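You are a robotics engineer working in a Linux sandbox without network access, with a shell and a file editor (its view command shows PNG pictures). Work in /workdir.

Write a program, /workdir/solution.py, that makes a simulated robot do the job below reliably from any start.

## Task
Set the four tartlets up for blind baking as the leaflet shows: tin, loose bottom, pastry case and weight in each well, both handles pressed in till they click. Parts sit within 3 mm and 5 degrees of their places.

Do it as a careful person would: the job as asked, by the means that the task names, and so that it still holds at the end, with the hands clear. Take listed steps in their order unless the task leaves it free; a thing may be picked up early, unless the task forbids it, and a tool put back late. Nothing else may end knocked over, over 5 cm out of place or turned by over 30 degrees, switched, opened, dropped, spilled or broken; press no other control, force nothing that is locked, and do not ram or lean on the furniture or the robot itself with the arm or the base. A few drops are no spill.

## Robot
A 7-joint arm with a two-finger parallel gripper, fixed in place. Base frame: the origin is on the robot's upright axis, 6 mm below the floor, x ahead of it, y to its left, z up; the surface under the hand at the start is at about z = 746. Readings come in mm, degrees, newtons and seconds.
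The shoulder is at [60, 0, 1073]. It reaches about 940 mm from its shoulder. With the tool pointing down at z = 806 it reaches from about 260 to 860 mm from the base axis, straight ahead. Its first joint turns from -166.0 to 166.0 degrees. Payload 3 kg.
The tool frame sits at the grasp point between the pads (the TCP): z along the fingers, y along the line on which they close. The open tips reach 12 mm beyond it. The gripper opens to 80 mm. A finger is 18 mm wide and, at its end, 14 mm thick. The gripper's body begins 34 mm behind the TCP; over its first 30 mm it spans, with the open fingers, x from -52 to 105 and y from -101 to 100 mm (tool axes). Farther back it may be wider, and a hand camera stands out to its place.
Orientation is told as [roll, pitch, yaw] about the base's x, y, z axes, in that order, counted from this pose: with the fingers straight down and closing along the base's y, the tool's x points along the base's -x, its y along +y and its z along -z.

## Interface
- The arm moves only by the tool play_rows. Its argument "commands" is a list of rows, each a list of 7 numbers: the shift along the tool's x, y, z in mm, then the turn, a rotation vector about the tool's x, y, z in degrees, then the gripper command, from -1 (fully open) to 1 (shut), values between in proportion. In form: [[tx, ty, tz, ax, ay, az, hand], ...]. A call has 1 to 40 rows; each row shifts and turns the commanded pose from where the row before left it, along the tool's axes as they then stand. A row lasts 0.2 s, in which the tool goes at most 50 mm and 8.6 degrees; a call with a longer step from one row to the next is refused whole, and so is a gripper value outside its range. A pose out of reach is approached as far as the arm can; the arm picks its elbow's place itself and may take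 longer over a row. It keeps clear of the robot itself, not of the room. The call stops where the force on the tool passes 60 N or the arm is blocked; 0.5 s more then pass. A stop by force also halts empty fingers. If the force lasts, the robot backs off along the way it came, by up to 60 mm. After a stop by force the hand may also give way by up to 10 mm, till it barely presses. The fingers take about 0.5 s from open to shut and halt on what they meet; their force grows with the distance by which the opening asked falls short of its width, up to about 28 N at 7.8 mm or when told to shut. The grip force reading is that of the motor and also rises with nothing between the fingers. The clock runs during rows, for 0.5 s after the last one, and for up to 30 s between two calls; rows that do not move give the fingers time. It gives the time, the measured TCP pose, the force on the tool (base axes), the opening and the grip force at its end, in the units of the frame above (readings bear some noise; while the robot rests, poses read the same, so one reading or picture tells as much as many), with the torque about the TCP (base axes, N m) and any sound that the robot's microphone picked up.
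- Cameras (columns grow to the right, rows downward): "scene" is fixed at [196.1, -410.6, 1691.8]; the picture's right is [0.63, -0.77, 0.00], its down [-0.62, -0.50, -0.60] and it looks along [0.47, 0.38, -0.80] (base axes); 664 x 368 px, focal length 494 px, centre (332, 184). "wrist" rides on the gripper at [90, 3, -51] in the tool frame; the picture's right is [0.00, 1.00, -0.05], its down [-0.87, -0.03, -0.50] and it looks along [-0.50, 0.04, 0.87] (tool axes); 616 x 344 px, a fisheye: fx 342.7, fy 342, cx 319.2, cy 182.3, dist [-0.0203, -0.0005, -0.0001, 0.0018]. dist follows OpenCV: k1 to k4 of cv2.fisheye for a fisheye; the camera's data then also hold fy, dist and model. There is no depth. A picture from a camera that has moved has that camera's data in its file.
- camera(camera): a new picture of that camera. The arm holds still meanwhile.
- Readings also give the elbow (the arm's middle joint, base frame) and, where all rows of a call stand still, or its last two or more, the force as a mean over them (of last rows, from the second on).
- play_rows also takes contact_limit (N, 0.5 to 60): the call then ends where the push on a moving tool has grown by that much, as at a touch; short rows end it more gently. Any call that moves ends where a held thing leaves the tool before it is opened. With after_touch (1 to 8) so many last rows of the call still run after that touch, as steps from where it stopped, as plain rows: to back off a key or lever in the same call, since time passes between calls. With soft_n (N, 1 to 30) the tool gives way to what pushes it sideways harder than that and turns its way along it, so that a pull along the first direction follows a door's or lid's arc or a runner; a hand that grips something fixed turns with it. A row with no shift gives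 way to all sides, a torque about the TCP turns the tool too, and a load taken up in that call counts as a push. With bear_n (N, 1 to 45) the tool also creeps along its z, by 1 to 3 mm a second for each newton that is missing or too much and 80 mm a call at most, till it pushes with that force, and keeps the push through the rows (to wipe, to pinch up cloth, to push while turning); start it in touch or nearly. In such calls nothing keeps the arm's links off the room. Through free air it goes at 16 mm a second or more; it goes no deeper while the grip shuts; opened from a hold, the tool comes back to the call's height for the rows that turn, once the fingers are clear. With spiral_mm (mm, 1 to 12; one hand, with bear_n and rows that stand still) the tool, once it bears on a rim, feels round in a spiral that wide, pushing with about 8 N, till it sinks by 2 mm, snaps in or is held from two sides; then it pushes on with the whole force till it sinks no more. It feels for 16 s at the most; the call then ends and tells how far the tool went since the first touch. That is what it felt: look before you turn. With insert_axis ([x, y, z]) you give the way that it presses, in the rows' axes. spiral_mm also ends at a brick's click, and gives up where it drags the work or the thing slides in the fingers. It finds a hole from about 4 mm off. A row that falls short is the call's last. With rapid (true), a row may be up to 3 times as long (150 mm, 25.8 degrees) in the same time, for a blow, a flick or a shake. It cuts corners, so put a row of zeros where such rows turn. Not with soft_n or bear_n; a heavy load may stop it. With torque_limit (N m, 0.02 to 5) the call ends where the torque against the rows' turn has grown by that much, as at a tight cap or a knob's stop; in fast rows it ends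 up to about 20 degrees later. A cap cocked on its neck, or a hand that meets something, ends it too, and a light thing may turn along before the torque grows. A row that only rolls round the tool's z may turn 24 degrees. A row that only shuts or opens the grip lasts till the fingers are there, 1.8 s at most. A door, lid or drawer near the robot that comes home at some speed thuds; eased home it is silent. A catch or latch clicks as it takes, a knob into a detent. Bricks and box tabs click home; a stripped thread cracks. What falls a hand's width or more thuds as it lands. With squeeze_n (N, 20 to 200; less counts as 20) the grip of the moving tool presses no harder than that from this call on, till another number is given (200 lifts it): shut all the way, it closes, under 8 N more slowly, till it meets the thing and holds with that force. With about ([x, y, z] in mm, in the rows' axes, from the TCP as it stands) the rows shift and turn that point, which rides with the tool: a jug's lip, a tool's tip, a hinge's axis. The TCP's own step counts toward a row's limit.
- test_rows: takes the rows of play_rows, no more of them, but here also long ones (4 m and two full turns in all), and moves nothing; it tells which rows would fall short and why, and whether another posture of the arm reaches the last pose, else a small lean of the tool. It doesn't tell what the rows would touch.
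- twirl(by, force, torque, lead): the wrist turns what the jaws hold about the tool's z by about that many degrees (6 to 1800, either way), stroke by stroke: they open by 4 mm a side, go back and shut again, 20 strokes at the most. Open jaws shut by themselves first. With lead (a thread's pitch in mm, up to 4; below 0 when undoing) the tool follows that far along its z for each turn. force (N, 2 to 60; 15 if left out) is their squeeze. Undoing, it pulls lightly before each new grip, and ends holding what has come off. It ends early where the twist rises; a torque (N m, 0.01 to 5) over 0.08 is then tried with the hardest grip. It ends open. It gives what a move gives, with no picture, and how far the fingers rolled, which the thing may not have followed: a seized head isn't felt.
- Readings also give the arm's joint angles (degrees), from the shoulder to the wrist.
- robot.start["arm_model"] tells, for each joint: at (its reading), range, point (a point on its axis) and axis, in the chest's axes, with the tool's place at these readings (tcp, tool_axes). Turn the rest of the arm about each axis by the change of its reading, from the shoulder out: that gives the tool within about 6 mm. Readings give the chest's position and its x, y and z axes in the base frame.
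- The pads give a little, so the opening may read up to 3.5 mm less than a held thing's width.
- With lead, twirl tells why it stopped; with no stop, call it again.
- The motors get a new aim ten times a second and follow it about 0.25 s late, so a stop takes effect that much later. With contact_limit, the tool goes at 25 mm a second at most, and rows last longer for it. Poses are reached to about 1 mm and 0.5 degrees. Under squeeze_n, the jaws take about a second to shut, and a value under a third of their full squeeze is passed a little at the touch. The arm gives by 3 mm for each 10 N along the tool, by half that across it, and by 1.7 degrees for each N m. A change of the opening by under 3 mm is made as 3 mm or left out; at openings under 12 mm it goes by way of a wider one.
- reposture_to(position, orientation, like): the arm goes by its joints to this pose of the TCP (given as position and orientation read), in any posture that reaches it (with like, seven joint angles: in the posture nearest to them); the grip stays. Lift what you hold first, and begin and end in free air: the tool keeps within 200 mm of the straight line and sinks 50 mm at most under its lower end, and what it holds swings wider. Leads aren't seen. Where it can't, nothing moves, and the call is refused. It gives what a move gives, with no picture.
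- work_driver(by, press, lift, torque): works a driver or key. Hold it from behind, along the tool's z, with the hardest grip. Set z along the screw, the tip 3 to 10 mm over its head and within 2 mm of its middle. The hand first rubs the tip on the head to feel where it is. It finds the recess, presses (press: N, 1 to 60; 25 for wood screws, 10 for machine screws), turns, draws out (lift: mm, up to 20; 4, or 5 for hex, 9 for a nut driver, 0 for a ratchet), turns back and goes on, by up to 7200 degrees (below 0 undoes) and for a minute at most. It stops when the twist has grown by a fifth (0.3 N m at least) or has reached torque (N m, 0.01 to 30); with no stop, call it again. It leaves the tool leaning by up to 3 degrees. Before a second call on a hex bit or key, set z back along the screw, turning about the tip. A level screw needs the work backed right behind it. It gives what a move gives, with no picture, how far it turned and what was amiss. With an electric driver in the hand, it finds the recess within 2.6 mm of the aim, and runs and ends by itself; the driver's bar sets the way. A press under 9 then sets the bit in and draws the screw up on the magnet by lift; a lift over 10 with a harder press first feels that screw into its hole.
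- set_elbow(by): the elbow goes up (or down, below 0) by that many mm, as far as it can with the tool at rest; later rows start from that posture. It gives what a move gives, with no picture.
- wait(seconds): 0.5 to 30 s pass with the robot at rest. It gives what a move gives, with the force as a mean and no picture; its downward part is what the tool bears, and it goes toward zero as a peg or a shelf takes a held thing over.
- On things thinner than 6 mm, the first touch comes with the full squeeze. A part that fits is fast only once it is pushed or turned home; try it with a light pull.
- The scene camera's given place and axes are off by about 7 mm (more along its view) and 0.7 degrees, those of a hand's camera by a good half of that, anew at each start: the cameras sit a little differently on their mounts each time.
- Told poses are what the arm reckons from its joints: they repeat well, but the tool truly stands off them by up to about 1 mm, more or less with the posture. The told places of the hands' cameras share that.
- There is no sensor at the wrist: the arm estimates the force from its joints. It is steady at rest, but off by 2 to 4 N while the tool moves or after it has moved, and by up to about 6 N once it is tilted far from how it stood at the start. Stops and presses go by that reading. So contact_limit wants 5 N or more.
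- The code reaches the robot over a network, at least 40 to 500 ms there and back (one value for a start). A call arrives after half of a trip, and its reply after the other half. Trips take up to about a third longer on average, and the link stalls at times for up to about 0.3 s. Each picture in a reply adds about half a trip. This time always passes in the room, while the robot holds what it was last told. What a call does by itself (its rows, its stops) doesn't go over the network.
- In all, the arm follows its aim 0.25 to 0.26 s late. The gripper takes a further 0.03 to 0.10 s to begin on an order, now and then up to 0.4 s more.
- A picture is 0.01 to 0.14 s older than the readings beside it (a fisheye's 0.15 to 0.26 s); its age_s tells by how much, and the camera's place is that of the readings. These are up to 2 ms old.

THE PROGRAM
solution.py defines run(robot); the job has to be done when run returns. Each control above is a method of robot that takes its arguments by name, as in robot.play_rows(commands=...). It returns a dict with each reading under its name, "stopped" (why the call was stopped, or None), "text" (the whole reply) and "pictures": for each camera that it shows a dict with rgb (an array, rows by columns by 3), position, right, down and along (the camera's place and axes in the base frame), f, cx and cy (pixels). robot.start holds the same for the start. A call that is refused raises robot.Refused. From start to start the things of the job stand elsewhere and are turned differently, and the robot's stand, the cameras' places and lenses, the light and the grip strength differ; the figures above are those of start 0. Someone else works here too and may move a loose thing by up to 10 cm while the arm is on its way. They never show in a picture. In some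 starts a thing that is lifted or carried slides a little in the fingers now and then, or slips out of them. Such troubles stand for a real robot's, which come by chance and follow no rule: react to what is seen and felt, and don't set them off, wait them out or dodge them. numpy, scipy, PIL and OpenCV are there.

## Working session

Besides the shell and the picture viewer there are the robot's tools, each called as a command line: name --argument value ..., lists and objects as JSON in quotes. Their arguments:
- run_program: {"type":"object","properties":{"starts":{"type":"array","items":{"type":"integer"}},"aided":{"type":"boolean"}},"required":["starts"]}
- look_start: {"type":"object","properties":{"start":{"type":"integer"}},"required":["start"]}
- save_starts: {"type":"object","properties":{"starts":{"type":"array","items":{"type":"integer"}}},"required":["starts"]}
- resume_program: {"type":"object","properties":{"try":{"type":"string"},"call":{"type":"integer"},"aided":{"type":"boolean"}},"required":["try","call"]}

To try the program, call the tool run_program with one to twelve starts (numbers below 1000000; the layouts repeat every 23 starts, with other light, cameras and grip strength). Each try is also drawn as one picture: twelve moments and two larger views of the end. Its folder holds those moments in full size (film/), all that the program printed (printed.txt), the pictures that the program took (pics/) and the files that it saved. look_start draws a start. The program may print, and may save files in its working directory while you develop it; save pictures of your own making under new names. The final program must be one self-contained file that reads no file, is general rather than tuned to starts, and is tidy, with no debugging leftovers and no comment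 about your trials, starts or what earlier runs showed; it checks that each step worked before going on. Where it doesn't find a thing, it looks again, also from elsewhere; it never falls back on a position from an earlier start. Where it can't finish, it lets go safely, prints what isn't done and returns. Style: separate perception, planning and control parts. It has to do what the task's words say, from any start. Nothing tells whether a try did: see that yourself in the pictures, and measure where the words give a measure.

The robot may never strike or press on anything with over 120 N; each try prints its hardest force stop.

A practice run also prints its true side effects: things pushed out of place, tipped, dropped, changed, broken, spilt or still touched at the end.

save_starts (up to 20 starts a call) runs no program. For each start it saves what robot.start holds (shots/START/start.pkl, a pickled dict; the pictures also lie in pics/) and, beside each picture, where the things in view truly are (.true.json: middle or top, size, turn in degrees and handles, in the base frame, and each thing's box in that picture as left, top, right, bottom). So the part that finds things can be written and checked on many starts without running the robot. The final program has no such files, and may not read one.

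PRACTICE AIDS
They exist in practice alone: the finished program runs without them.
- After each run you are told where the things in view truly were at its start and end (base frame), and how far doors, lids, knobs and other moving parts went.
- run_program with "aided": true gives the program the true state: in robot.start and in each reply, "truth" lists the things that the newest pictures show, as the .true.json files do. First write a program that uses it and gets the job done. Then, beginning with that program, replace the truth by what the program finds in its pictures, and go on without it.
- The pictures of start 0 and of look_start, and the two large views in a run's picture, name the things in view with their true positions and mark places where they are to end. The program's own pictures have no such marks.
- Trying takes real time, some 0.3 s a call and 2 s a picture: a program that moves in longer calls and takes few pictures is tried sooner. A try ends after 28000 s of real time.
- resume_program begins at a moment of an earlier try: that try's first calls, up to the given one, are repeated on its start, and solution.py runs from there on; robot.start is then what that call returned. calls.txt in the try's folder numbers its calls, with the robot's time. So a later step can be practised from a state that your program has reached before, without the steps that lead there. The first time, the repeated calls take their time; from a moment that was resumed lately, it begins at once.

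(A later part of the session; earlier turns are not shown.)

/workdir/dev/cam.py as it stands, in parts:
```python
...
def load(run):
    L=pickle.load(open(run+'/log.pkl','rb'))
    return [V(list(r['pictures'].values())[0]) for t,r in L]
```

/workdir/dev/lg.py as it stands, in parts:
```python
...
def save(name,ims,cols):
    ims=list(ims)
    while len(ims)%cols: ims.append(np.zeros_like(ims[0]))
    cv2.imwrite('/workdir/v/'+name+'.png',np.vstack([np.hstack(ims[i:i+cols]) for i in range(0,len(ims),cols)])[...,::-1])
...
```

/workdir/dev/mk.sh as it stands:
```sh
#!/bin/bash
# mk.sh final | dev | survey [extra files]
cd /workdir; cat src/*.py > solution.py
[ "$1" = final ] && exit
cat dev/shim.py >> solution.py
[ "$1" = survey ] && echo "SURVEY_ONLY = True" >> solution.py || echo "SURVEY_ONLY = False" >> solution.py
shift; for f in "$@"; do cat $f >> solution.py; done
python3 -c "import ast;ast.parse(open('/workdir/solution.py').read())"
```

run_program --starts '[218,220,221,222,223,224,225,226,227,228,229,242]'

```text
start 218: the program ran to its end; ended at 674 s after 520 calls; force stops 0; side effects: none; picture: runs/030_start218/film.png
truly, at the start (base frame, mm): round tartlet tin middle [699.0, -266.0, 770.0], turned -85.0 degrees; round tin bottom middle [597.0, 97.0, 773.0], turned 84.0 degrees; round pastry case middle [664.0, 89.0, 771.0], turned -130.0 degrees; round pie weight middle [530.0, -353.0, 778.0], turned 161.0 degrees; square tartlet tin middle [760.0, 63.0, 770.0], turned 32.0 degrees; square tin bottom middle [727.0, 254.0, 773.0], turned 99.0 degrees; square pastry case middle [685.0, -357.0, 771.0], turned 100.0 degrees; square pie weight middle [551.0, -496.0, 773.0], turned -65.0 degrees; square tartlet tin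 middle [790.0, 226.0, 770.0], turned 159.0 degrees; square tin bottom middle [701.0, 159.0, 773.0], turned -78.0 degrees; square pastry case middle [616.0, -383.0, 771.0], turned 2.0 degrees; square pie weight middle [469.0, -181.0, 778.0], turned 46.0 degrees; round tartlet tin middle [796.0, 132.0, 770.0], turned -150.0 degrees; round tin bottom middle [617.0, 183.0, 773.0], turned -90.0 degrees; round pastry case middle [623.0, -250.0, 771.0], turned 127.0 degrees; round pie weight middle [412.0, -466.0, 772.0], turned -150.0 degrees
truly, at the end (base frame, mm): round tartlet tin middle [618.0, -126.0, 777.0], turned -68.0 degrees; round pastry case middle [712.0, -65.0, 781.0], turned -127.0 degrees; round pie weight middle [619.0, -127.0, 792.0], turned 163.0 degrees; square tartlet tin middle [636.0, -50.0, 777.0], turned 78.0 degrees; square pastry case middle [695.0, -142.0, 781.0], turned 79.0 degrees; square pie weight middle [695.0, -142.0, 792.0], turned -102.0 degrees; square tartlet tin middle [695.0, -143.0, 777.0], turned 168.0 degrees; square pastry case middle [634.0, -51.0, 781.0], turned -12.0 degrees; square pie weight middle [636.0, -50.0, 792.0], turned 78.0 degrees; round tartlet tin middle [712.0, -66.0, 777.0], turned -146.0 degrees; round pastry case middle [619.0, -126.0, 781.0], turned 130.0 degrees; round pie weight middle [712.0, -66.0, 792.0], turned -68.0 degrees; rack handle middle [645.0, -194.0, 795.0], turned -102.0 degrees; rack handle middle [687.0, 1.0, 795.0], turned 78.0 degrees; tartlet rack middle [666.0, -96.0, 770.0], turned -102.0 degrees; tartlet board middle [631.0, -89.0, 760.0], turned -102.0 degrees
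Trying again: the round case isn't where it was.
Done.

start 220: the program ran to its end; ended at 1069 s after 414 calls; force stops 0; side effects: none; picture: runs/030_start220/film.png
truly, at the start (base frame, mm): round tartlet tin middle [761.0, 106.0, 758.0], turned -163.0 degrees; round tin bottom middle [582.0, 208.0, 762.0], turned 122.0 degrees; round pastry case middle [675.0, -220.0, 759.0], turned 91.0 degrees; round pie weight middle [522.0, -168.0, 767.0], turned -56.0 degrees; square tartlet tin middle [767.0, 212.0, 758.0], turned -90.0 degrees; square tin bottom middle [578.0, 119.0, 762.0], turned 89.0 degrees; square pastry case middle [648.0, 126.0, 759.0], turned -33.0 degrees; square pie weight middle [710.0, -364.0, 767.0], turned 125.0 degrees; square tartlet tin middle [755.0, -222.0, 758.0], turned 29.0 degrees; square tin bottom middle [672.0, 211.0, 762.0], turned -74.0 degrees; square pastry case middle [794.0, -439.0, 759.0], turned 105.0 degrees; square pie weight middle [702.0, -274.0, 767.0], turned 35.0 degrees; round tartlet tin middle [632.0, -383.0, 758.0], turned -141.0 degrees; round tin bottom middle [674.0, 305.0, 762.0], turned 123.0 degrees; round pastry case middle [767.0, 326.0, 759.0], turned -116.0 degrees; round pie weight middle [554.0, -354.0, 767.0], turned -104.0 degrees
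truly, at the end (base frame, mm): round tartlet tin middle [731.0, -11.0, 765.0], turned -179.0 degrees; round tin bottom middle [732.0, -11.0, 759.0], turned 122.0 degrees; round pastry case middle [675.0, -220.0, 759.0], turned 91.0 degrees; round pie weight middle [522.0, -168.0, 767.0], turned -56.0 degrees; square tartlet tin middle [653.0, -11.0, 765.0], turned -90.0 degrees; square pastry case middle [651.0, -10.0, 770.0], turned 0.0 degrees; square pie weight middle [710.0, -364.0, 767.0], turned 125.0 degrees; square tartlet tin middle [730.0, -89.0, 765.0], turned 0.0 degrees; square tin bottom middle [730.0, -89.0, 759.0], turned -90.0 degrees; square pastry case middle [794.0, -439.0, 759.0], turned 105.0 degrees; square pie weight middle [744.0, -315.0, 767.0], turned 37.0 degrees; round tartlet tin middle [652.0, -89.0, 765.0], turned -157.0 degrees; round tin bottom middle [652.0, -89.0, 759.0], turned 122.0 degrees; round pastry case middle [767.0, 326.0, 759.0], turned -116.0 degrees; round pie weight middle [554.0, -354.0, 767.0], turned -104.0 degrees; rack handle middle [517.0, 271.0, 757.0], turned 120.0 degrees
Trying again: there is no room to take the square case.
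Trying again: there is no room to take the square case.
Trying again: there is no room to take the square case.
Trying again: there is no room to take the square case.
Trying again: there is no room to take the square case.
Trying again: there is no room to take the square case.
Trying again: there is no room to take the square case.
Trying again: there is no room to take the square case.
Trying again: there is no room to take the square case.
Trying again: there is no room to take the square case.
Trying again: there is no room to take the square case.
Trying again: there is no room to take the square case.
Trying again: there is no room to take the square case.
Not done: round case not in place; round case not in place; round weight not in place; round weight not in place; square case not in place; square case not in place; square weight not in place; square weight not in place; handle not in place; handle not in place.

start 221: the program ran to its end; ended at 817 s after 600 calls; force stops 0; side effects: none; picture: runs/030_start221/film.png
truly, at the start (base frame, mm): round tartlet tin middle [822.0, -150.0, 752.0], turned -133.0 degrees; round tin bottom middle [628.0, 330.0, 755.0], turned -87.0 degrees; round pastry case middle [804.0, -278.0, 753.0], turned -169.0 degrees; round pie weight middle [593.0, -156.0, 760.0], turned -99.0 degrees; square tartlet tin middle [838.0, -365.0, 752.0], turned -41.0 degrees; square tin bottom middle [566.0, 139.0, 755.0], turned 97.0 degrees; square pastry case middle [730.0, -184.0, 753.0], turned 114.0 degrees; square pie weight middle [718.0, -379.0, 760.0], turned 41.0 degrees; square tartlet tin middle [771.0, 395.0, 748.0], turned -93.0 degrees; square tin bottom middle [647.0, 245.0, 755.0],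 turned -71.0 degrees; square pastry case middle [728.0, 165.0, 753.0], turned -5.0 degrees; square pie weight middle [711.0, -291.0, 760.0], turned -74.0 degrees; round tartlet tin middle [634.0, 168.0, 752.0], turned -14.0 degrees; round tin bottom middle [554.0, 222.0, 755.0], turned 87.0 degrees; round pastry case middle [746.0, 244.0, 753.0], turned -33.0 degrees; round pie weight middle [503.0, -116.0, 748.0], turned -128.0 degrees
truly, at the end (base frame, mm): round tartlet tin middle [673.0, -57.0, 759.0], turned -167.0 degrees; round pastry case middle [672.0, -57.0, 763.0], turned -158.0 degrees; round pie weight middle [673.0, -58.0, 774.0], turned -106.0 degrees; square tartlet tin middle [749.0, -43.0, 759.0], turned -169.0 degrees; square pastry case middle [748.0, -43.0, 763.0], turned 101.0 degrees; square pie weight middle [658.0, 18.0, 774.0], turned 11.0 degrees; square tartlet tin middle [657.0, 18.0, 759.0], turned 11.0 degrees; square pastry case middle [657.0, 19.0, 763.0], turned 11.0 degrees; square pie weight middle [749.0, -42.0, 774.0], turned -79.0 degrees; round tartlet tin middle [734.0, 33.0, 759.0], turned -19.0 degrees; round pastry case middle [734.0, 33.0, 763.0], turned -38.0 degrees; round pie weight middle [734.0, 33.0, 774.0], turned -133.0 degrees; rack handle middle [684.0, 86.0, 777.0], turned 101.0 degrees; rack handle middle [722.0, -111.0, 777.0], turned -79.0 degrees; tartlet rack middle [703.0, -12.0, 752.0], turned -79.0 degrees; tartlet board middle [671.0, -18.0, 742.0], turned -80.0 degrees
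Trying again: the square tin isn't where it was.
Trying again: there is no room to put the handle down.
Done.

start 222: the program ran to its end; ended at 990 s after 557 calls; force stops 0; side effects: none; picture: runs/030_start222/film.png
truly, at the start (base frame, mm): round tartlet tin middle [741.0, -330.0, 754.0], turned -155.0 degrees; round tin bottom middle [741.0, 191.0, 757.0], turned 89.0 degrees; round pastry case middle [733.0, -430.0, 754.0], turned -154.0 degrees; round pie weight middle [629.0, -520.0, 762.0], turned 138.0 degrees; square tartlet tin middle [877.0, 84.0, 750.0], turned -125.0 degrees; square tin bottom middle [727.0, 107.0, 757.0], turned -79.0 degrees; square pastry case middle [777.0, -13.0, 754.0], turned 81.0 degrees; square pie weight middle [666.0, -430.0, 762.0], turned 129.0 degrees; square tartlet tin middle [826.0, 220.0, 754.0], turned 155.0 degrees; square tin bottom middle [612.0, 39.0, 757.0], turned 90.0 degrees; square pastry case middle [655.0, -332.0, 754.0], turned 51.0 degrees; square pie weight middle [484.0, -505.0, 762.0], turned 166.0 degrees; round tartlet tin middle [695.0, -541.0, 754.0], turned -67.0 degrees; round tin bottom middle [630.0, 127.0, 757.0], turned 89.0 degrees; round pastry case middle [705.0, 9.0, 754.0], turned 148.0 degrees; round pie weight middle [526.0, -246.0, 762.0], turned 152.0 degrees
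truly, at the end (base frame, mm): round tartlet tin middle [644.0, -185.0, 761.0], turned 163.0 degrees; round pastry case middle [642.0, -185.0, 765.0], turned -106.0 degrees; round pie weight middle [735.0, -124.0, 775.0], turned 142.0 degrees; square tartlet tin middle [658.0, -109.0, 761.0], turned -11.0 degrees; square pastry case middle [658.0, -108.0, 765.0], turned 78.0 degrees; square pie weight middle [719.0, -201.0, 775.0], turned 169.0 degrees; square tartlet tin middle [719.0, -201.0, 761.0], turned 169.0 degrees; square pastry case middle [719.0, -201.0, 765.0], turned 79.0 degrees; square pie weight middle [658.0, -108.0, 775.0], turned 168.0 degrees; round tartlet tin middle [736.0, -124.0, 761.0], turned -138.0 degrees; round pastry case middle [735.0, -124.0, 765.0], turned 156.0 degrees; round pie weight middle [643.0, -186.0, 775.0], turned 155.0 degrees; rack handle middle [709.0, -57.0, 779.0], turned 79.0 degrees; rack handle middle [669.0, -253.0, 779.0], turned -102.0 degrees; tartlet rack middle [689.0, -155.0, 754.0], turned -101.0 degrees; tartlet board middle [654.0, -148.0, 744.0], turned -101.0 degrees
Trying again: the arm was stopped on its way.
Trying again: the handle wasn't gripped.
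Done.

start 223: the program ran to its end; ended at 845 s after 527 calls; force stops 0; side effects: none; picture: runs/030_start223/film.png
truly, at the start (base frame, mm): round tartlet tin middle [656.0, -114.0, 756.0], turned -90.0 degrees; round tin bottom middle [619.0, 348.0, 759.0], turned 101.0 degrees; round pastry case middle [724.0, -112.0, 757.0], turned 53.0 degrees; round pie weight middle [600.0, -182.0, 764.0], turned 83.0 degrees; square tartlet tin middle [784.0, 254.0, 756.0], turned 125.0 degrees; square tin bottom middle [726.0, 425.0, 759.0], turned -82.0 degrees; square pastry case middle [731.0, -206.0, 757.0], turned -18.0 degrees; square pie weight middle [662.0, -290.0, 764.0], turned -54.0 degrees; square tartlet tin middle [691.0, 241.0, 756.0], turned 6.0 degrees; square tin bottom middle [713.0, 337.0, 759.0], turned 58.0 degrees; square pastry case middle [762.0, -304.0, 757.0], turned 107.0 degrees; square pie weight middle [515.0, 5.0, 764.0], turned -21.0 degrees; round tartlet tin middle [785.0, 329.0, 756.0], turned 73.0 degrees; round tin bottom middle [616.0, 260.0, 759.0], turned -109.0 degrees; round pastry case middle [839.0, 424.0, 757.0], turned -56.0 degrees; round pie weight middle [447.0, -307.0, 758.0], turned 25.0 degrees
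truly, at the end (base frame, mm): round tartlet tin middle [652.0, 43.0, 763.0], turned -82.0 degrees; round pastry case middle [653.0, 43.0, 767.0], turned 60.0 degrees; round pie weight middle [652.0, 44.0, 778.0], turned 77.0 degrees; square tartlet tin middle [729.0, 34.0, 763.0], turned 173.0 degrees; square pastry case middle [728.0, 33.0, 767.0], turned -8.0 degrees; square pie weight middle [729.0, 33.0, 778.0], turned -99.0 degrees; square tartlet tin middle [662.0, 121.0, 763.0], turned -7.0 degrees; square pastry case middle [664.0, 121.0, 767.0], turned 83.0 degrees; square pie weight middle [662.0, 122.0, 778.0], turned -7.0 degrees; round tartlet tin middle [740.0, 110.0, 763.0], turned 67.0 degrees; round pastry case middle [740.0, 111.0, 767.0], turned -155.0 degrees; round pie weight middle [740.0, 111.0, 778.0], turned 50.0 degrees; rack handle middle [683.0, -22.0, 781.0], turned -98.0 degrees; rack handle middle [709.0, 176.0, 781.0], turned 82.0 degrees; tartlet rack middle [696.0, 77.0, 756.0], turned -98.0 degrees; tartlet board middle [661.0, 82.0, 746.0], turned -98.0 degrees
Done.

start 224: the program ran to its end; ended at 801 s after 511 calls; force stops 0; side effects: none; picture: runs/030_start224/film.png
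truly, at the start (base frame, mm): round tartlet tin middle [720.0, 284.0, 770.0], turned -148.0 degrees; round tin bottom middle [562.0, 239.0, 773.0], turned 133.0 degrees; round pastry case middle [831.0, -63.0, 771.0], turned 100.0 degrees; round pie weight middle [812.0, -236.0, 779.0], turned 145.0 degrees; square tartlet tin middle [851.0, -140.0, 770.0], turned -175.0 degrees; square tin bottom middle [638.0, 340.0, 773.0], turned 134.0 degrees; square pastry case middle [731.0, -98.0, 771.0], turned 49.0 degrees; square pie weight middle [734.0, -239.0, 779.0], turned -166.0 degrees; square tartlet tin middle [708.0, 511.0, 767.0], turned 148.0 degrees; square tin bottom middle [620.0, 428.0, 773.0], turned 96.0 degrees; square pastry case middle [890.0, -261.0, 771.0], turned 16.0 degrees; square pie weight middle [584.0, -157.0, 779.0], turned 138.0 degrees; round tartlet tin middle [734.0, 390.0, 770.0], turned 103.0 degrees; round tin bottom middle [546.0, 328.0, 773.0], turned 94.0 degrees; round pastry case middle [640.0, 263.0, 771.0], turned -59.0 degrees; round pie weight middle [667.0, -252.0, 779.0], turned 158.0 degrees
truly, at the end (base frame, mm): round tartlet tin middle [739.0, 137.0, 777.0], turned -151.0 degrees; round pastry case middle [678.0, 46.0, 781.0], turned 97.0 degrees; round pie weight middle [679.0, 45.0, 792.0], turned 143.0 degrees; square tartlet tin middle [755.0, 62.0, 777.0], turned -168.0 degrees; square pastry case middle [755.0, 61.0, 781.0], turned 12.0 degrees; square pie weight middle [663.0, 121.0, 792.0], turned -168.0 degrees; square tartlet tin middle [662.0, 121.0, 777.0], turned -78.0 degrees; square pastry case middle [663.0, 121.0, 781.0], turned -79.0 degrees; square pie weight middle [755.0, 61.0, 792.0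], turned 102.0 degrees; round tartlet tin middle [680.0, 45.0, 777.0], turned 100.0 degrees; round pastry case middle [739.0, 137.0, 781.0], turned -62.0 degrees; round pie weight middle [739.0, 138.0, 792.0], turned 154.0 degrees; rack handle middle [730.0, -7.0, 796.0], turned -78.0 degrees; rack handle middle [688.0, 189.0, 796.0], turned 102.0 degrees; tartlet rack middle [709.0, 91.0, 770.0], turned -78.0 degrees; tartlet board middle [675.0, 84.0, 761.0], turned -78.0 degrees
Done.

start 225: the program ran to its end; ended at 832 s after 525 calls; force stops 0; side effects: none; picture: runs/030_start225/film.png
truly, at the start (base frame, mm): round tartlet tin middle [707.0, -159.0, 768.0], turned -151.0 degrees; round tin bottom middle [644.0, 349.0, 771.0], turned -91.0 degrees; round pastry case middle [579.0, 378.0, 769.0], turned -106.0 degrees; round pie weight middle [665.0, -328.0, 776.0], turned -81.0 degrees; square tartlet tin middle [782.0, 277.0, 768.0], turned 75.0 degrees; square tin bottom middle [570.0, 164.0, 771.0], turned 100.0 degrees; square pastry case middle [847.0, -243.0, 764.0], turned 89.0 degrees; square pie weight middle [657.0, -387.0, 776.0], turned -117.0 degrees; square tartlet tin middle [777.0, -179.0, 768.0], turned -110.0 degrees; square tin bottom middle [657.0, 255.0, 771.0], turned 119.0 degrees; square pastry case middle [736.0, 167.0, 769.0], turned -11.0 degrees; square pie weight middle [517.0, -198.0, 776.0], turned -73.0 degrees; round tartlet tin middle [660.0, 167.0, 768.0], turned -86.0 degrees; round tin bottom middle [562.0, 255.0, 771.0], turned -89.0 degrees; round pastry case middle [753.0, -359.0, 769.0], turned -179.0 degrees; round pie weight middle [503.0, -2.0, 776.0], turned -9.0 degrees
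truly, at the end (base frame, mm): round tartlet tin middle [653.0, -45.0, 775.0], turned -146.0 degrees; round pastry case middle [726.0, 40.0, 779.0], turned -102.0 degrees; round pie weight middle [726.0, 38.0, 790.0], turned -77.0 degrees; square tartlet tin middle [648.0, 33.0, 775.0], turned 95.0 degrees; square pastry case middle [732.0, -39.0, 779.0], turned -177.0 degrees; square pie weight middle [731.0, -39.0, 790.0], turned -176.0 degrees; square tartlet tin middle [732.0, -38.0, 775.0], turned -85.0 degrees; square pastry case middle [647.0, 33.0, 779.0], turned 5.0 degrees; square pie weight middle [648.0, 33.0, 790.0], turned -86.0 degrees; round tartlet tin middle [726.0, 40.0, 775.0], turned -81.0 degrees; round pastry case middle [654.0, -45.0, 779.0], turned 176.0 degrees; round pie weight middle [654.0, -45.0, 790.0], turned -5.0 degrees; rack handle middle [697.0, -103.0, 793.0], turned -86.0 degrees; rack handle middle [682.0, 97.0, 793.0], turned 94.0 degrees; tartlet rack middle [690.0, -3.0, 768.0], turned -86.0 degrees; tartlet board middle [655.0, -6.0, 758.0], turned -86.0 degrees
Trying again: there is no room to take the square case.
Done.

start 226: the program ran to its end; ended at 791 s after 521 calls; force stops 0; side effects: none; picture: runs/030_start226/film.png
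truly, at the start (base frame, mm): round tartlet tin middle [809.0, 157.0, 760.0], turned 95.0 degrees; round tin bottom middle [716.0, 143.0, 764.0], turned 91.0 degrees; round pastry case middle [773.0, -291.0, 761.0], turned -155.0 degrees; round pie weight middle [533.0, -349.0, 769.0], turned 160.0 degrees; square tartlet tin middle [787.0, 59.0, 760.0], turned -174.0 degrees; square tin bottom middle [720.0, 242.0, 764.0], turned 91.0 degrees; square pastry case middle [772.0, -393.0, 761.0], turned -153.0 degrees; square pie weight middle [650.0, -425.0, 769.0], turned 23.0 degrees; square tartlet tin middle [835.0, 275.0, 760.0], turned 108.0 degrees; square tin bottom middle [622.0, 59.0, 764.0], turned -109.0 degrees; square pastry case middle [711.0, 47.0, 761.0], turned 178.0 degrees; square pie weight middle [702.0, -377.0, 769.0], turned 120.0 degrees; round tartlet tin middle [787.0, -472.0, 760.0], turned 175.0 degrees; round tin bottom middle [619.0, 150.0, 764.0], turned -90.0 degrees; round pastry case middle [664.0, -294.0, 761.0], turned -123.0 degrees; round pie weight middle [571.0, -40.0, 769.0], turned 144.0 degrees
truly, at the end (base frame, mm): round tartlet tin middle [761.0, -78.0, 767.0], turned 91.0 degrees; round pastry case middle [681.0, -153.0, 772.0], turned -158.0 degrees; round pie weight middle [763.0, -78.0, 782.0], turned 158.0 degrees; square tartlet tin middle [685.0, -75.0, 767.0], turned 178.0 degrees; square pastry case middle [759.0, -156.0, 772.0], turned 178.0 degrees; square pie weight middle [684.0, -75.0, 782.0], turned -2.0 degrees; square tartlet tin middle [759.0, -155.0, 767.0], turned 88.0 degrees; square pastry case middle [684.0, -74.0, 772.0], turned 178.0 degrees; square pie weight middle [758.0, -155.0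, 782.0], turned 88.0 degrees; round tartlet tin middle [682.0, -153.0, 767.0], turned 68.0 degrees; round pastry case middle [762.0, -78.0, 772.0], turned -126.0 degrees; round pie weight middle [681.0, -153.0, 782.0], turned 147.0 degrees; rack handle middle [718.0, -215.0, 786.0], turned -92.0 degrees; rack handle middle [725.0, -16.0, 786.0], turned 88.0 degrees; tartlet rack middle [722.0, -115.0, 760.0], turned -92.0 degrees; tartlet board middle [686.0, -114.0, 751.0], turned -92.0 degrees
Trying again: the round case slipped out.
Done.

start 227: the program ran to its end; ended at 927 s after 556 calls; force stops 0; side effects: none; picture: runs/030_start227/film.png
truly, at the start (base frame, mm): round tartlet tin middle [707.0, -250.0, 759.0], turned -41.0 degrees; round tin bottom middle [736.0, 302.0, 763.0], turned -91.0 degrees; round pastry case middle [825.0, 281.0, 760.0], turned -176.0 degrees; round pie weight middle [602.0, -327.0, 768.0], turned 180.0 degrees; square tartlet tin middle [809.0, 196.0, 759.0], turned -59.0 degrees; square tin bottom middle [716.0, 205.0, 763.0], turned 48.0 degrees; square pastry case middle [710.0, -325.0, 760.0], turned -107.0 degrees; square pie weight middle [579.0, -418.0, 768.0], turned -158.0 degrees; square tartlet tin middle [778.0, 100.0, 759.0], turned 126.0 degrees; square tin bottom middle [606.0, 137.0, 763.0], turned -97.0 degrees; square pastry case middle [664.0, -391.0, 760.0], turned -152.0 degrees; square pie weight middle [460.0, -163.0, 768.0], turned 127.0 degrees; round tartlet tin middle [710.0, 138.0, 759.0], turned -19.0 degrees; round tin bottom middle [628.0, 227.0, 763.0], turned 90.0 degrees; round pastry case middle [632.0, -208.0, 760.0], turned 49.0 degrees; round pie weight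 middle [404.0, -227.0, 756.0], turned -3.0 degrees
truly, at the end (base frame, mm): round tartlet tin middle [630.0, -79.0, 766.0], turned -69.0 degrees; round pastry case middle [722.0, -20.0, 770.0], turned -161.0 degrees; round pie weight middle [629.0, -79.0, 781.0], turned -178.0 degrees; square tartlet tin middle [705.0, -96.0, 766.0], turned -12.0 degrees; square pastry case middle [705.0, -96.0, 770.0], turned -103.0 degrees; square pie weight middle [705.0, -96.0, 781.0], turned 167.0 degrees; square tartlet tin middle [646.0, -3.0, 766.0], turned 168.0 degrees; square pastry case middle [646.0, -2.0, 770.0], turned 166.0 degrees; square pie weight middle [646.0, -2.0, 781.0], turned 77.0 degrees; round tartlet tin middle [722.0, -20.0, 766.0], turned -17.0 degrees; round pastry case middle [628.0, -79.0, 770.0], turned 50.0 degrees; round pie weight middle [721.0, -19.0, 781.0], turned -62.0 degrees; rack handle middle [654.0, -147.0, 785.0], turned -103.0 degrees; rack handle middle [697.0, 48.0, 785.0], turned 77.0 degrees; tartlet rack middle [675.0, -50.0, 759.0], turned -103.0 degrees; tartlet board middle [641.0, -42.0, 750.0], turned -103.0 degrees
Trying again: the arm was stopped on its way.
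Done.

start 228: the program ran to its end; ended at 701 s after 488 calls; force stops 0; side effects: none; picture: runs/030_start228/film.png
truly, at the start (base frame, mm): round tartlet tin middle [738.0, 250.0, 768.0], turned -22.0 degrees; round tin bottom middle [581.0, 250.0, 772.0], turned 115.0 degrees; round pastry case middle [768.0, 353.0, 769.0], turned -170.0 degrees; round pie weight middle [552.0, -183.0, 777.0], turned 137.0 degrees; square tartlet tin middle [801.0, -279.0, 768.0], turned -20.0 degrees; square tin bottom middle [574.0, 330.0, 772.0], turned 59.0 degrees; square pastry case middle [788.0, -196.0, 769.0], turned 148.0 degrees; square pie weight middle [682.0, -185.0, 777.0], turned 101.0 degrees; square tartlet tin middle [798.0, -84.0, 768.0], turned 55.0 degrees; square tin bottom middle [663.0, 341.0, 772.0], turned -102.0 degrees; square pastry case middle [662.0, 247.0, 769.0], turned 104.0 degrees; square pie weight middle [664.0, -306.0, 777.0], turned 123.0 degrees; round tartlet tin middle [800.0, 435.0, 768.0], turned -153.0 degrees; round tin bottom middle [667.0, 431.0, 772.0], turned 93.0 degrees; round pastry case middle [716.0, -118.0, 769.0], turned -93.0 degrees; round pie weight middle [483.0, 108.0, 770.0], turned 48.0 degrees
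truly, at the end (base frame, mm): round tartlet tin middle [733.0, 121.0, 775.0], turned -19.0 degrees; round pastry case middle [734.0, 120.0, 780.0], turned -169.0 degrees; round pie weight middle [734.0, 121.0, 790.0], turned 140.0 degrees; square tartlet tin middle [656.0, 116.0, 775.0], turned 3.0 degrees; square pastry case middle [738.0, 42.0, 780.0], turned -178.0 degrees; square pie weight middle [738.0, 42.0, 790.0], turned 93.0 degrees; square tartlet tin middle [738.0, 43.0, 775.0], turned 92.0 degrees; square pastry case middle [655.0, 116.0, 780.0], turned 93.0 degrees; square pie weight middle [656.0, 117.0, 790.0], turned 93.0 degrees; round tartlet tin middle [660.0, 38.0, 775.0], turned -30.0 degrees; round pastry case middle [661.0, 38.0, 780.0], turned -91.0 degrees; round pie weight middle [661.0, 38.0, 790.0], turned 63.0 degrees; rack handle middle [692.0, 179.0, 794.0], turned 93.0 degrees; rack handle middle [702.0, -20.0, 794.0], turned -87.0 degrees; tartlet board middle [662.0, 78.0, 759.0], turned -87.0 degrees; tartlet rack middle [697.0, 79.0, 768.0], turned -87.0 degrees
Done.

start 229: the program ran to its end; ended at 729 s after 559 calls; force stops 0; side effects: none; picture: runs/030_start229/film.png
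truly, at the start (base frame, mm): round tartlet tin middle [750.0, -203.0, 752.0], turned -39.0 degrees; round tin bottom middle [623.0, 240.0, 755.0], turned 58.0 degrees; round pastry case middle [728.0, -411.0, 753.0], turned 64.0 degrees; round pie weight middle [678.0, -379.0, 761.0], turned 17.0 degrees; square tartlet tin middle [846.0, 225.0, 752.0], turned -11.0 degrees; square tin bottom middle [713.0, 235.0, 755.0], turned 71.0 degrees; square pastry case middle [696.0, 172.0, 753.0], turned 71.0 degrees; square pie weight middle [566.0, -332.0, 761.0], turned 122.0 degrees; square tartlet tin middle [820.0, 326.0, 752.0], turned 2.0 degrees; square tin bottom middle [613.0, 162.0, 755.0], turned -98.0 degrees; square pastry case middle [722.0, -320.0, 753.0], turned -52.0 degrees; square pie weight middle [456.0, -226.0, 755.0], turned -82.0 degrees; round tartlet tin middle [782.0, 138.0, 752.0], turned 116.0 degrees; round tin bottom middle [727.0, 316.0, 755.0], turned -105.0 degrees; round pastry case middle [680.0, -203.0, 753.0], turned -173.0 degrees; round pie weight middle [495.0, -155.0, 761.0], turned -116.0 degrees
truly, at the end (base frame, mm): round tartlet tin middle [653.0, -63.0, 759.0], turned -17.0 degrees; round pastry case middle [741.0, 4.0, 763.0], turned 57.0 degrees; round pie weight middle [742.0, 4.0, 774.0], turned 23.0 degrees; square tartlet tin middle [663.0, 15.0, 759.0], turned 82.0 degrees; square pastry case middle [664.0, 15.0, 763.0], turned 82.0 degrees; square pie weight middle [731.0, -74.0, 774.0], turned 82.0 degrees; square tartlet tin middle [731.0, -74.0, 759.0], turned 82.0 degrees; square pastry case middle [731.0, -74.0, 763.0], turned -8.0 degrees; square pie weight middle [663.0, 14.0, 774.0], turned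 -98.0 degrees; round tartlet tin middle [741.0, 4.0, 759.0], turned 138.0 degrees; round pastry case middle [653.0, -63.0, 763.0], turned -166.0 degrees; round pie weight middle [653.0, -63.0, 774.0], turned -110.0 degrees; rack handle middle [711.0, 70.0, 778.0], turned 82.0 degrees; rack handle middle [683.0, -129.0, 778.0], turned -98.0 degrees; tartlet rack middle [697.0, -29.0, 752.0], turned -98.0 degrees; tartlet board middle [662.0, -25.0, 743.0], turned -98.0 degrees
Trying again: the arm was stopped on its way.
Trying again: the arm was stopped on its way.
Done.

start 242: the program ran to its end; ended at 724 s after 503 calls; force stops 0; side effects: none; picture: runs/030_start242/film.png
truly, at the start (base frame, mm): round tartlet tin middle [662.0, 95.0, 757.0], turned 9.0 degrees; round tin bottom middle [671.0, 200.0, 760.0], turned 90.0 degrees; round pastry case middle [784.0, -239.0, 758.0], turned 129.0 degrees; round pie weight middle [769.0, -438.0, 766.0], turned -127.0 degrees; square tartlet tin middle [772.0, 317.0, 757.0], turned 134.0 degrees; square tin bottom middle [591.0, 106.0, 760.0], turned -103.0 degrees; square pastry case middle [873.0, -305.0, 755.0], turned -43.0 degrees; square pie weight middle [658.0, -456.0, 766.0], turned 151.0 degrees; square tartlet tin middle [837.0, -375.0, 757.0], turned -25.0 degrees; square tin bottom middle [580.0, 188.0, 760.0], turned -63.0 degrees; square pastry case middle [781.0, 139.0, 758.0], turned -111.0 degrees; square pie weight middle [576.0, -154.0, 766.0], turned 137.0 degrees; round tartlet tin middle [804.0, 207.0, 757.0], turned -64.0 degrees; round tin bottom middle [663.0, 292.0, 760.0], turned -111.0 degrees; round pastry case middle [683.0, -220.0, 758.0], turned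 53.0 degrees; round pie weight middle [514.0, -152.0, 760.0], turned 172.0 degrees
truly, at the end (base frame, mm): round tartlet tin middle [751.0, -15.0, 764.0], turned 14.0 degrees; round pastry case middle [750.0, -16.0, 768.0], turned 135.0 degrees; round pie weight middle [751.0, -16.0, 779.0], turned -137.0 degrees; square tartlet tin middle [759.0, -94.0, 764.0], turned 95.0 degrees; square pastry case middle [758.0, -95.0, 768.0], turned -175.0 degrees; square pie weight middle [758.0, -94.0, 779.0], turned -175.0 degrees; square tartlet tin middle [672.0, -23.0, 764.0], turned -85.0 degrees; square pastry case middle [673.0, -23.0, 768.0], turned -85.0 degrees; square pie weight middle [673.0, -24.0, 779.0], turned 96.0 degrees; round tartlet tin middle [681.0, -101.0, 764.0], turned -28.0 degrees; round pastry case middle [680.0, -101.0, 768.0], turned 58.0 degrees; round pie weight middle [680.0, -101.0, 779.0], turned 120.0 degrees; rack handle middle [706.0, 41.0, 783.0], turned 95.0 degrees; rack handle middle [725.0, -158.0, 783.0], turned -85.0 degrees; tartlet rack middle [716.0, -59.0, 757.0], turned -85.0 degrees; tartlet board middle [681.0, -62.0, 748.0], turned -85.0 degrees
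Done.
```

View /workdir/runs/030_start220/film.png

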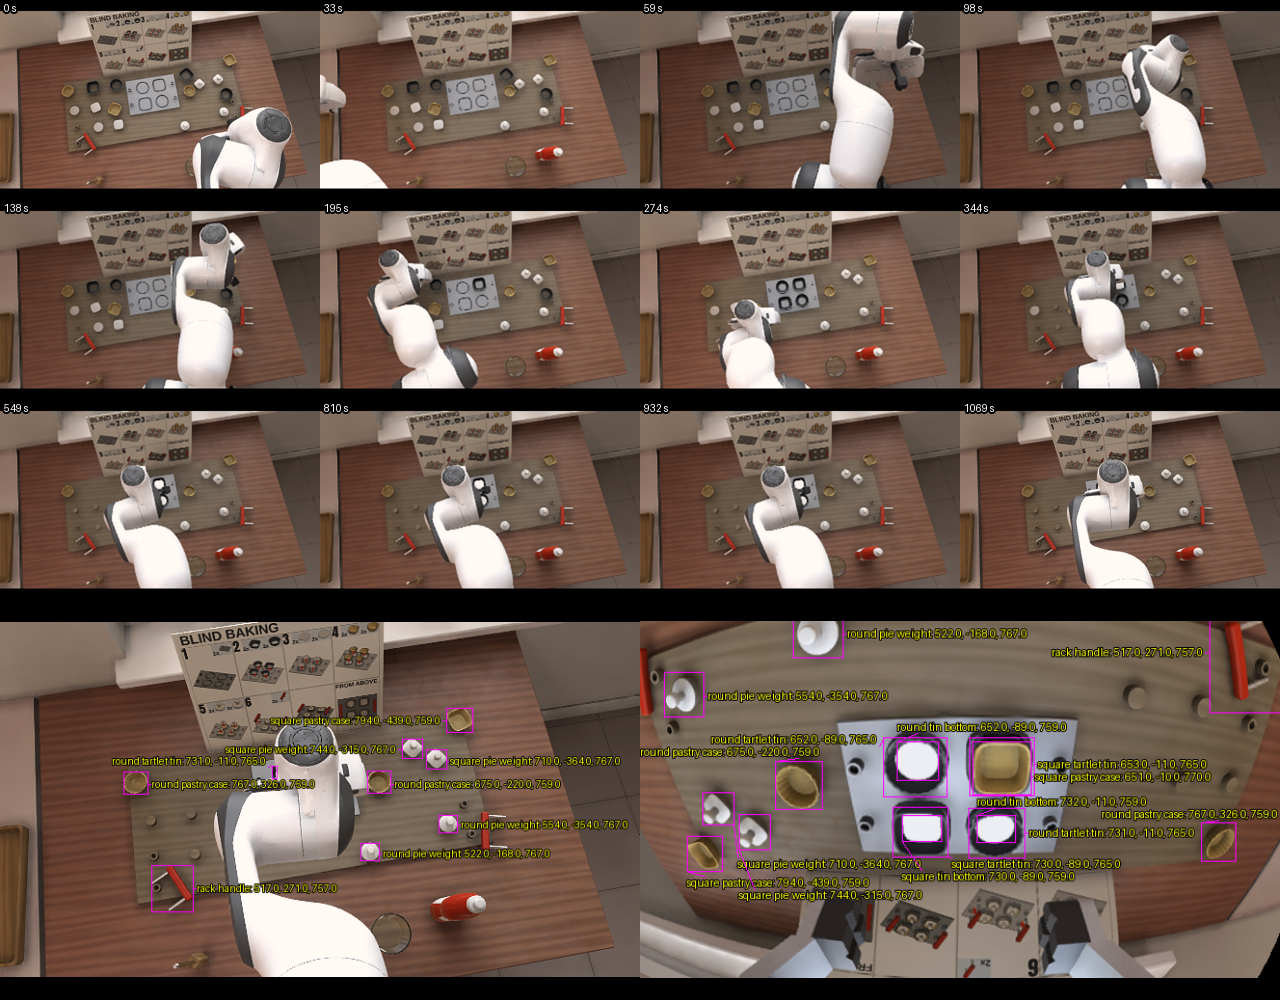

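```bash
cd /workdir && cp solution.py /workdir/dev/solution_030.py; cat src/g_arm.py | sed -n 15,70p; grep -n "square case" runs/027_start197/out.txt | head; grep -n -A1 "^PART <square case" runs/027_start197/out.txt runs/02[2-6]_start1{51,74}/out.txt 2>/dev/null | cut -c1-200
```

```text
class ArmModel:
    """Tells where the arm's links lie for a pose of the tool, with the elbow up."""

    def __init__(self, start):
        model = start["arm_model"]
        points, axes = np.array(model["point"]), np.array(model["axis"])
        to_tool = model["tcp"] - points[5]
        self.shoulder = start["chest position"] + points[1]
        self.upper_arm, self.forearm = np.linalg.norm(points[[3, 4]] - points[[1, 3]], axis=1)
        self.hand_length, self.wrist_offset = to_tool @ axes[6], np.linalg.norm(np.cross(to_tool, axes[6]))
        self.reach = self.upper_arm + self.forearm + np.linalg.norm(to_tool)
        self.crook = angle_between(points[4] - points[3], axes[4])
        self.roll_middle, self.roll_play = np.mean(model["range"][6]), np.ptp(model["range"][6]) / 2

    def inward(self, point):
        return unit((self.shoulder - point) * [1, 1, 0])

    def spare_reach(self, point):
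        return self.reach - np.linalg.norm(point - self.shoulder)

    def elbow(self, tool):
        upper_arm, *_ = self.posture(tool)[0]
        return upper_arm[1]

    def posture(self, tool):
        """The links as (start, end, radius), and a cost that grows as the arm nears its limits."""
        along = tool[:3, 2]
        knuckle = tool[:3, 3] - self.hand_length * along
        side = outward = unit(knuckle - self.shoulder)
        for _ in range(5):
            offset = unit(side - (side @ along) * along)
            wrist = knuckle - self.wrist_offset * offset
            span, line = np.linalg.norm(wrist - self.shoulder), unit(wrist - self.shoulder)
            hinge = unit(np.array([-line[1], line[0], 0]))
            cosine = (self.upper_arm ** 2 + span ** 2 - self.forearm ** 2) / (2 * self.upper_arm * span)
            elbow = self.shoulder + self.upper_arm * turn(-np.degrees(np.arccos(np.clip(cosine, -1, 1))) * hinge) @ line
            forward = turn(self.crook * hinge) @ unit(wrist - elbow)
            bend = 90 - angle_between(along, np.cross(hinge, forward))
            side = forward + max(0.0, 0.6 - bend / 50) * outward  # A wrist that straightens doesn't flip over.
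        roll = wrapped(heading([-offset @ tool[:3, 0], offset @ tool[:3, 1]]) - self.roll_middle)
        cost = (3 * shortage(self.upper_arm + self.forearm - span, 3, 20) + 8 * shortage(bend, -20, 30)
                + shortage(self.roll_play - abs(roll), 8, 25))
        across = np.cross(along, offset)
        links = [(self.shoulder, elbow, 60), (elbow - 50 * hinge, elbow + 50 * hinge, 60),
                 (wrist - self.forearm * forward, wrist, 60), (wrist - 70 * across, wrist + 70 * across, 55),
                 (wrist, knuckle, 55), (knuckle + 90 * along, knuckle - 40 * along, 55)]
        return links, cost
79:  STRANGER [14] ['handle', 'square case', 'round case'] ['<round case [ 59.1 381.8   8.6] tilt 15.0 yaw 4.4 s0.68>ERR [-15.4   6.7   5.7] tilt 0 dyaw -0']
96:PART <square case [-43.2 176.5   3.6] tilt 0.0 yaw -32.8 s1.27>
100:  refit [17] <square case [-43.2 176.5   3.6] tilt 0.0 yaw -32.8 s1.27> -> <square case [-43.2 176.1   3.5] tilt 0.0 yaw -32.8 s1.44> ERR [0.9 0.2 0.5] tilt 0 dyaw 0 
108:  inhand 18 <square case [-37.   38.5  43.1] tilt 0.5 yaw 0.0 s1.38> (array([-0.7,  0.1,  0.4]), array([-0.5,  0.1, -0.1])) ERR [0.9 0.7 0. ] tilt 0 dyaw -0
115:  refit [19] <square case [-38.9  38.7  13.9] tilt 0.0 yaw 0.1 s1.44> -> <square case [-39.3  38.1  13.9] tilt 0.0 yaw -0.4 s1.48> ERR [ 0.5  0.2 -0.1] tilt 0 dyaw -1 
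116:PART <square case [ 103.2 -388.6    3.7] tilt 0.0 yaw 14.6 s0.90>
120:  refit [20] <square case [ 103.2 -388.6    3.7] tilt 0.0 yaw 14.6 s0.90> -> <square case [ 103.3 -389.4    3.7] tilt 0.0 yaw 14.7 s1.35> ERR [0.4 0.5 0.5] tilt 0 dyaw -0 
128:  inhand 21 <square case [-137.7   -0.3   43.4] tilt 0.3 yaw 45.4 s0.99> (array([0.1, 0.1, 0.2]), array([ 0.2,  0. , -0.2])) ERR [0.1 1.  0.2] tilt 0 dyaw 0
134:  refit [22] <square case [-137.     0.     3.7] tilt 0.0 yaw 45.0 s1.35> -> <square case [-137.     0.6    3.7] tilt 0.0 yaw 44.7 s1.38> ERR [-0.2  1.   0.5] tilt 0 dyaw -0 
135:PART <square case [-137.     0.6    3.7] tilt 0.0 yaw 44.7 s1.38>
runs/027_start197/out.txt:96:PART <square case [-43.2 176.5   3.6] tilt 0.0 yaw -32.8 s1.27>
runs/027_start197/out.txt-97-  plan direct cost 3.6 w52.0 o67 pick [-43.2 176.5  19.7] lean 0 tw -33
--
runs/027_start197/out.txt:116:PART <square case [ 103.2 -388.6    3.7] tilt 0.0 yaw 14.6 s0.90>
runs/027_start197/out.txt-117-  plan PARK cost 39.1 w55.5 o71 pick [ 101.4 -384.8   18.3] lean 40 tw 115
--
runs/027_start197/out.txt:135:PART <square case [-137.     0.6    3.7] tilt 0.0 yaw 44.7 s1.38>
runs/027_start197/out.txt-136-  plan direct cost 4.9 w52.0 o67 pick [-137.     0.7   19.8] lean 0 tw 45
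--
runs/024_start174/out.txt:251:PART <square case [-43.2 176.6   3.7] tilt 0.0 yaw 57.0 s1.23>
runs/024_start174/out.txt-252-  plan direct cost 3.6 w52.0 o67 pick [-43.1 176.6  19.8] lean 0 tw -33
--
runs/024_start174/out.txt:270:PART <square case [ 103.4 -388.6    3.5] tilt 0.0 yaw 13.7 s0.86>
runs/024_start174/out.txt-271-  plan PARK cost 31.6 w61.5 o76 pick [ 100.6 -386.9   18.7] lean 30 tw 149
--
runs/024_start174/out.txt:288:PART <square case [-137.6   -0.3    3.7] tilt 0.0 yaw 0.2 s1.36>
runs/024_start174/out.txt-289-  plan direct cost 4.8 w52.0 o67 pick [-137.6   -0.3   19.8] lean 0 tw 90
```

```bash
cd /workdir && dev/mk.sh dev
```

```text
(no output)
```

run_program --starts '[220]' --aided true

```text
start 220: the program ran to its end; ended at 809 s after 498 calls; force stops 0; side effects: none; picture: runs/031_start220/film.png
truly, at the start (base frame, mm): round tartlet tin middle [761.0, 106.0, 758.0], turned -163.0 degrees; round tin bottom middle [582.0, 208.0, 762.0], turned 122.0 degrees; round pastry case middle [675.0, -220.0, 759.0], turned 91.0 degrees; round pie weight middle [522.0, -168.0, 767.0], turned -56.0 degrees; square tartlet tin middle [767.0, 212.0, 758.0], turned -90.0 degrees; square tin bottom middle [578.0, 119.0, 762.0], turned 89.0 degrees; square pastry case middle [648.0, 126.0, 759.0], turned -33.0 degrees; square pie weight middle [710.0, -364.0, 767.0], turned 125.0 degrees; square tartlet tin middle [755.0, -222.0, 758.0], turned 29.0 degrees; square tin bottom middle [672.0, 211.0, 762.0], turned -74.0 degrees; square pastry case middle [794.0, -439.0, 759.0], turned 105.0 degrees; square pie weight middle [702.0, -274.0, 767.0], turned 35.0 degrees; round tartlet tin middle [632.0, -383.0, 758.0],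 turned -141.0 degrees; round tin bottom middle [674.0, 305.0, 762.0], turned 123.0 degrees; round pastry case middle [767.0, 326.0, 759.0], turned -116.0 degrees; round pie weight middle [554.0, -354.0, 767.0], turned -104.0 degrees
truly, at the end (base frame, mm): round tartlet tin middle [731.0, -10.0, 765.0], turned -134.0 degrees; round pastry case middle [652.0, -89.0, 769.0], turned 90.0 degrees; round pie weight middle [652.0, -89.0, 780.0], turned -42.0 degrees; square tartlet tin middle [652.0, -10.0, 765.0], turned -90.0 degrees; square pastry case middle [651.0, -12.0, 769.0], turned 0.0 degrees; square pie weight middle [652.0, -11.0, 780.0], turned 90.0 degrees; square tartlet tin middle [730.0, -89.0, 765.0], turned 0.0 degrees; square pastry case middle [730.0, -89.0, 769.0], turned -1.0 degrees; square pie weight middle [731.0, -89.0, 780.0], turned 0.0 degrees; round tartlet tin middle [652.0, -89.0, 765.0], turned -142.0 degrees; round pastry case middle [730.0, -11.0, 769.0], turned -117.0 degrees; round pie weight middle [731.0, -12.0, 780.0], turned -104.0 degrees; rack handle middle [692.0, 50.0, 784.0], turned 90.0 degrees; rack handle middle [691.0, -150.0, 784.0], turned -90.0 degrees; tartlet rack middle [691.0, -50.0, 758.0], turned -90.0 degrees; tartlet board middle [656.0, -50.0, 749.0], turned -90.0 degrees
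100 pics cpu 65 [] Done.
```

```bash
cd /workdir && dev/mk.sh final; P=runs/030_start220/pics; ls $P | grep png | tail -70 | head -12 | tr '\n' ' '; grep camera runs/030_start220/calls.txt | tail -70 | head -12 | tr '\n' ';'; python3 - <<'EOF'
import json,glob
fs=sorted(glob.glob('/workdir/runs/030_start220/pics/*wrist.json'))
for f in fs[-70:-48]: print(f[-14:],json.load(open(f))['position'])
EOF
```

```text
188_wrist.png 195_wrist.png 198_wrist.png 206_wrist.png 217_wrist.png 220_wrist.png 228_wrist.png 236_wrist.png 240_wrist.png 247_wrist.png 256_wrist.png 259_wrist.png 158 255.7 s camera;164 264.9 s camera;167 269.8 s camera;174 280.4 s camera;184 293.4 s camera;187 298.0 s camera;194 310.1 s camera;202 320.3 s camera;205 327.9 s camera;212 340.8 s camera;220 351.6 s camera;223 358.5 s camera;188_wrist.json [592.6, -28.7, 861.8]
195_wrist.json [592.4, -27.7, 874.5]
198_wrist.json [491.1, 122.4, 864.2]
206_wrist.json [566.7, -9.4, 856.9]
217_wrist.json [567.1, -9.8, 885.4]
220_wrist.json [590.0, 189.3, 865.7]
228_wrist.json [647.5, -86.7, 856.9]
236_wrist.json [645.4, -87.0, 884.7]
240_wrist.json [496.4, 210.1, 864.8]
247_wrist.json [645.7, -10.2, 857.2]
256_wrist.json [644.8, -10.3, 882.9]
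259_wrist.json [588.1, 305.6, 865.3]
267_wrist.json [567.8, -86.5, 856.1]
274_wrist.json [566.0, -87.9, 885.8]
278_wrist.json [578.2, 175.7, 870.2]
285_wrist.json [566.4, -9.4, 864.0]
293_wrist.json [566.2, -9.3, 883.6]
296_wrist.json [639.4, -92.1, 939.5]
299_wrist.json [566.2, -14.6, 939.7]
302_wrist.json [632.1, 70.8, 941.1]
306_wrist.json [639.0, -92.2, 939.4]
309_wrist.json [566.0, -14.6, 941.2]
```

```bash
cd /workdir && python3 - <<'EOF'
from PIL import Image
P='runs/030_start220/pics/'
W=Image.new('RGB',(1440,960))
for k,n in enumerate([195,217,285,293,296,302]):
    i=Image.open(P+f'{n}_wrist.png').convert('RGB'); y=100 if n<294 else 60
    W.paste(i.crop((220,y+20,420,y+220)).resize((480,480),Image.LANCZOS),((k%3)*480,(k//3)*480))
W.save('v/a.png')
EOF
```

```text
(no output)
```

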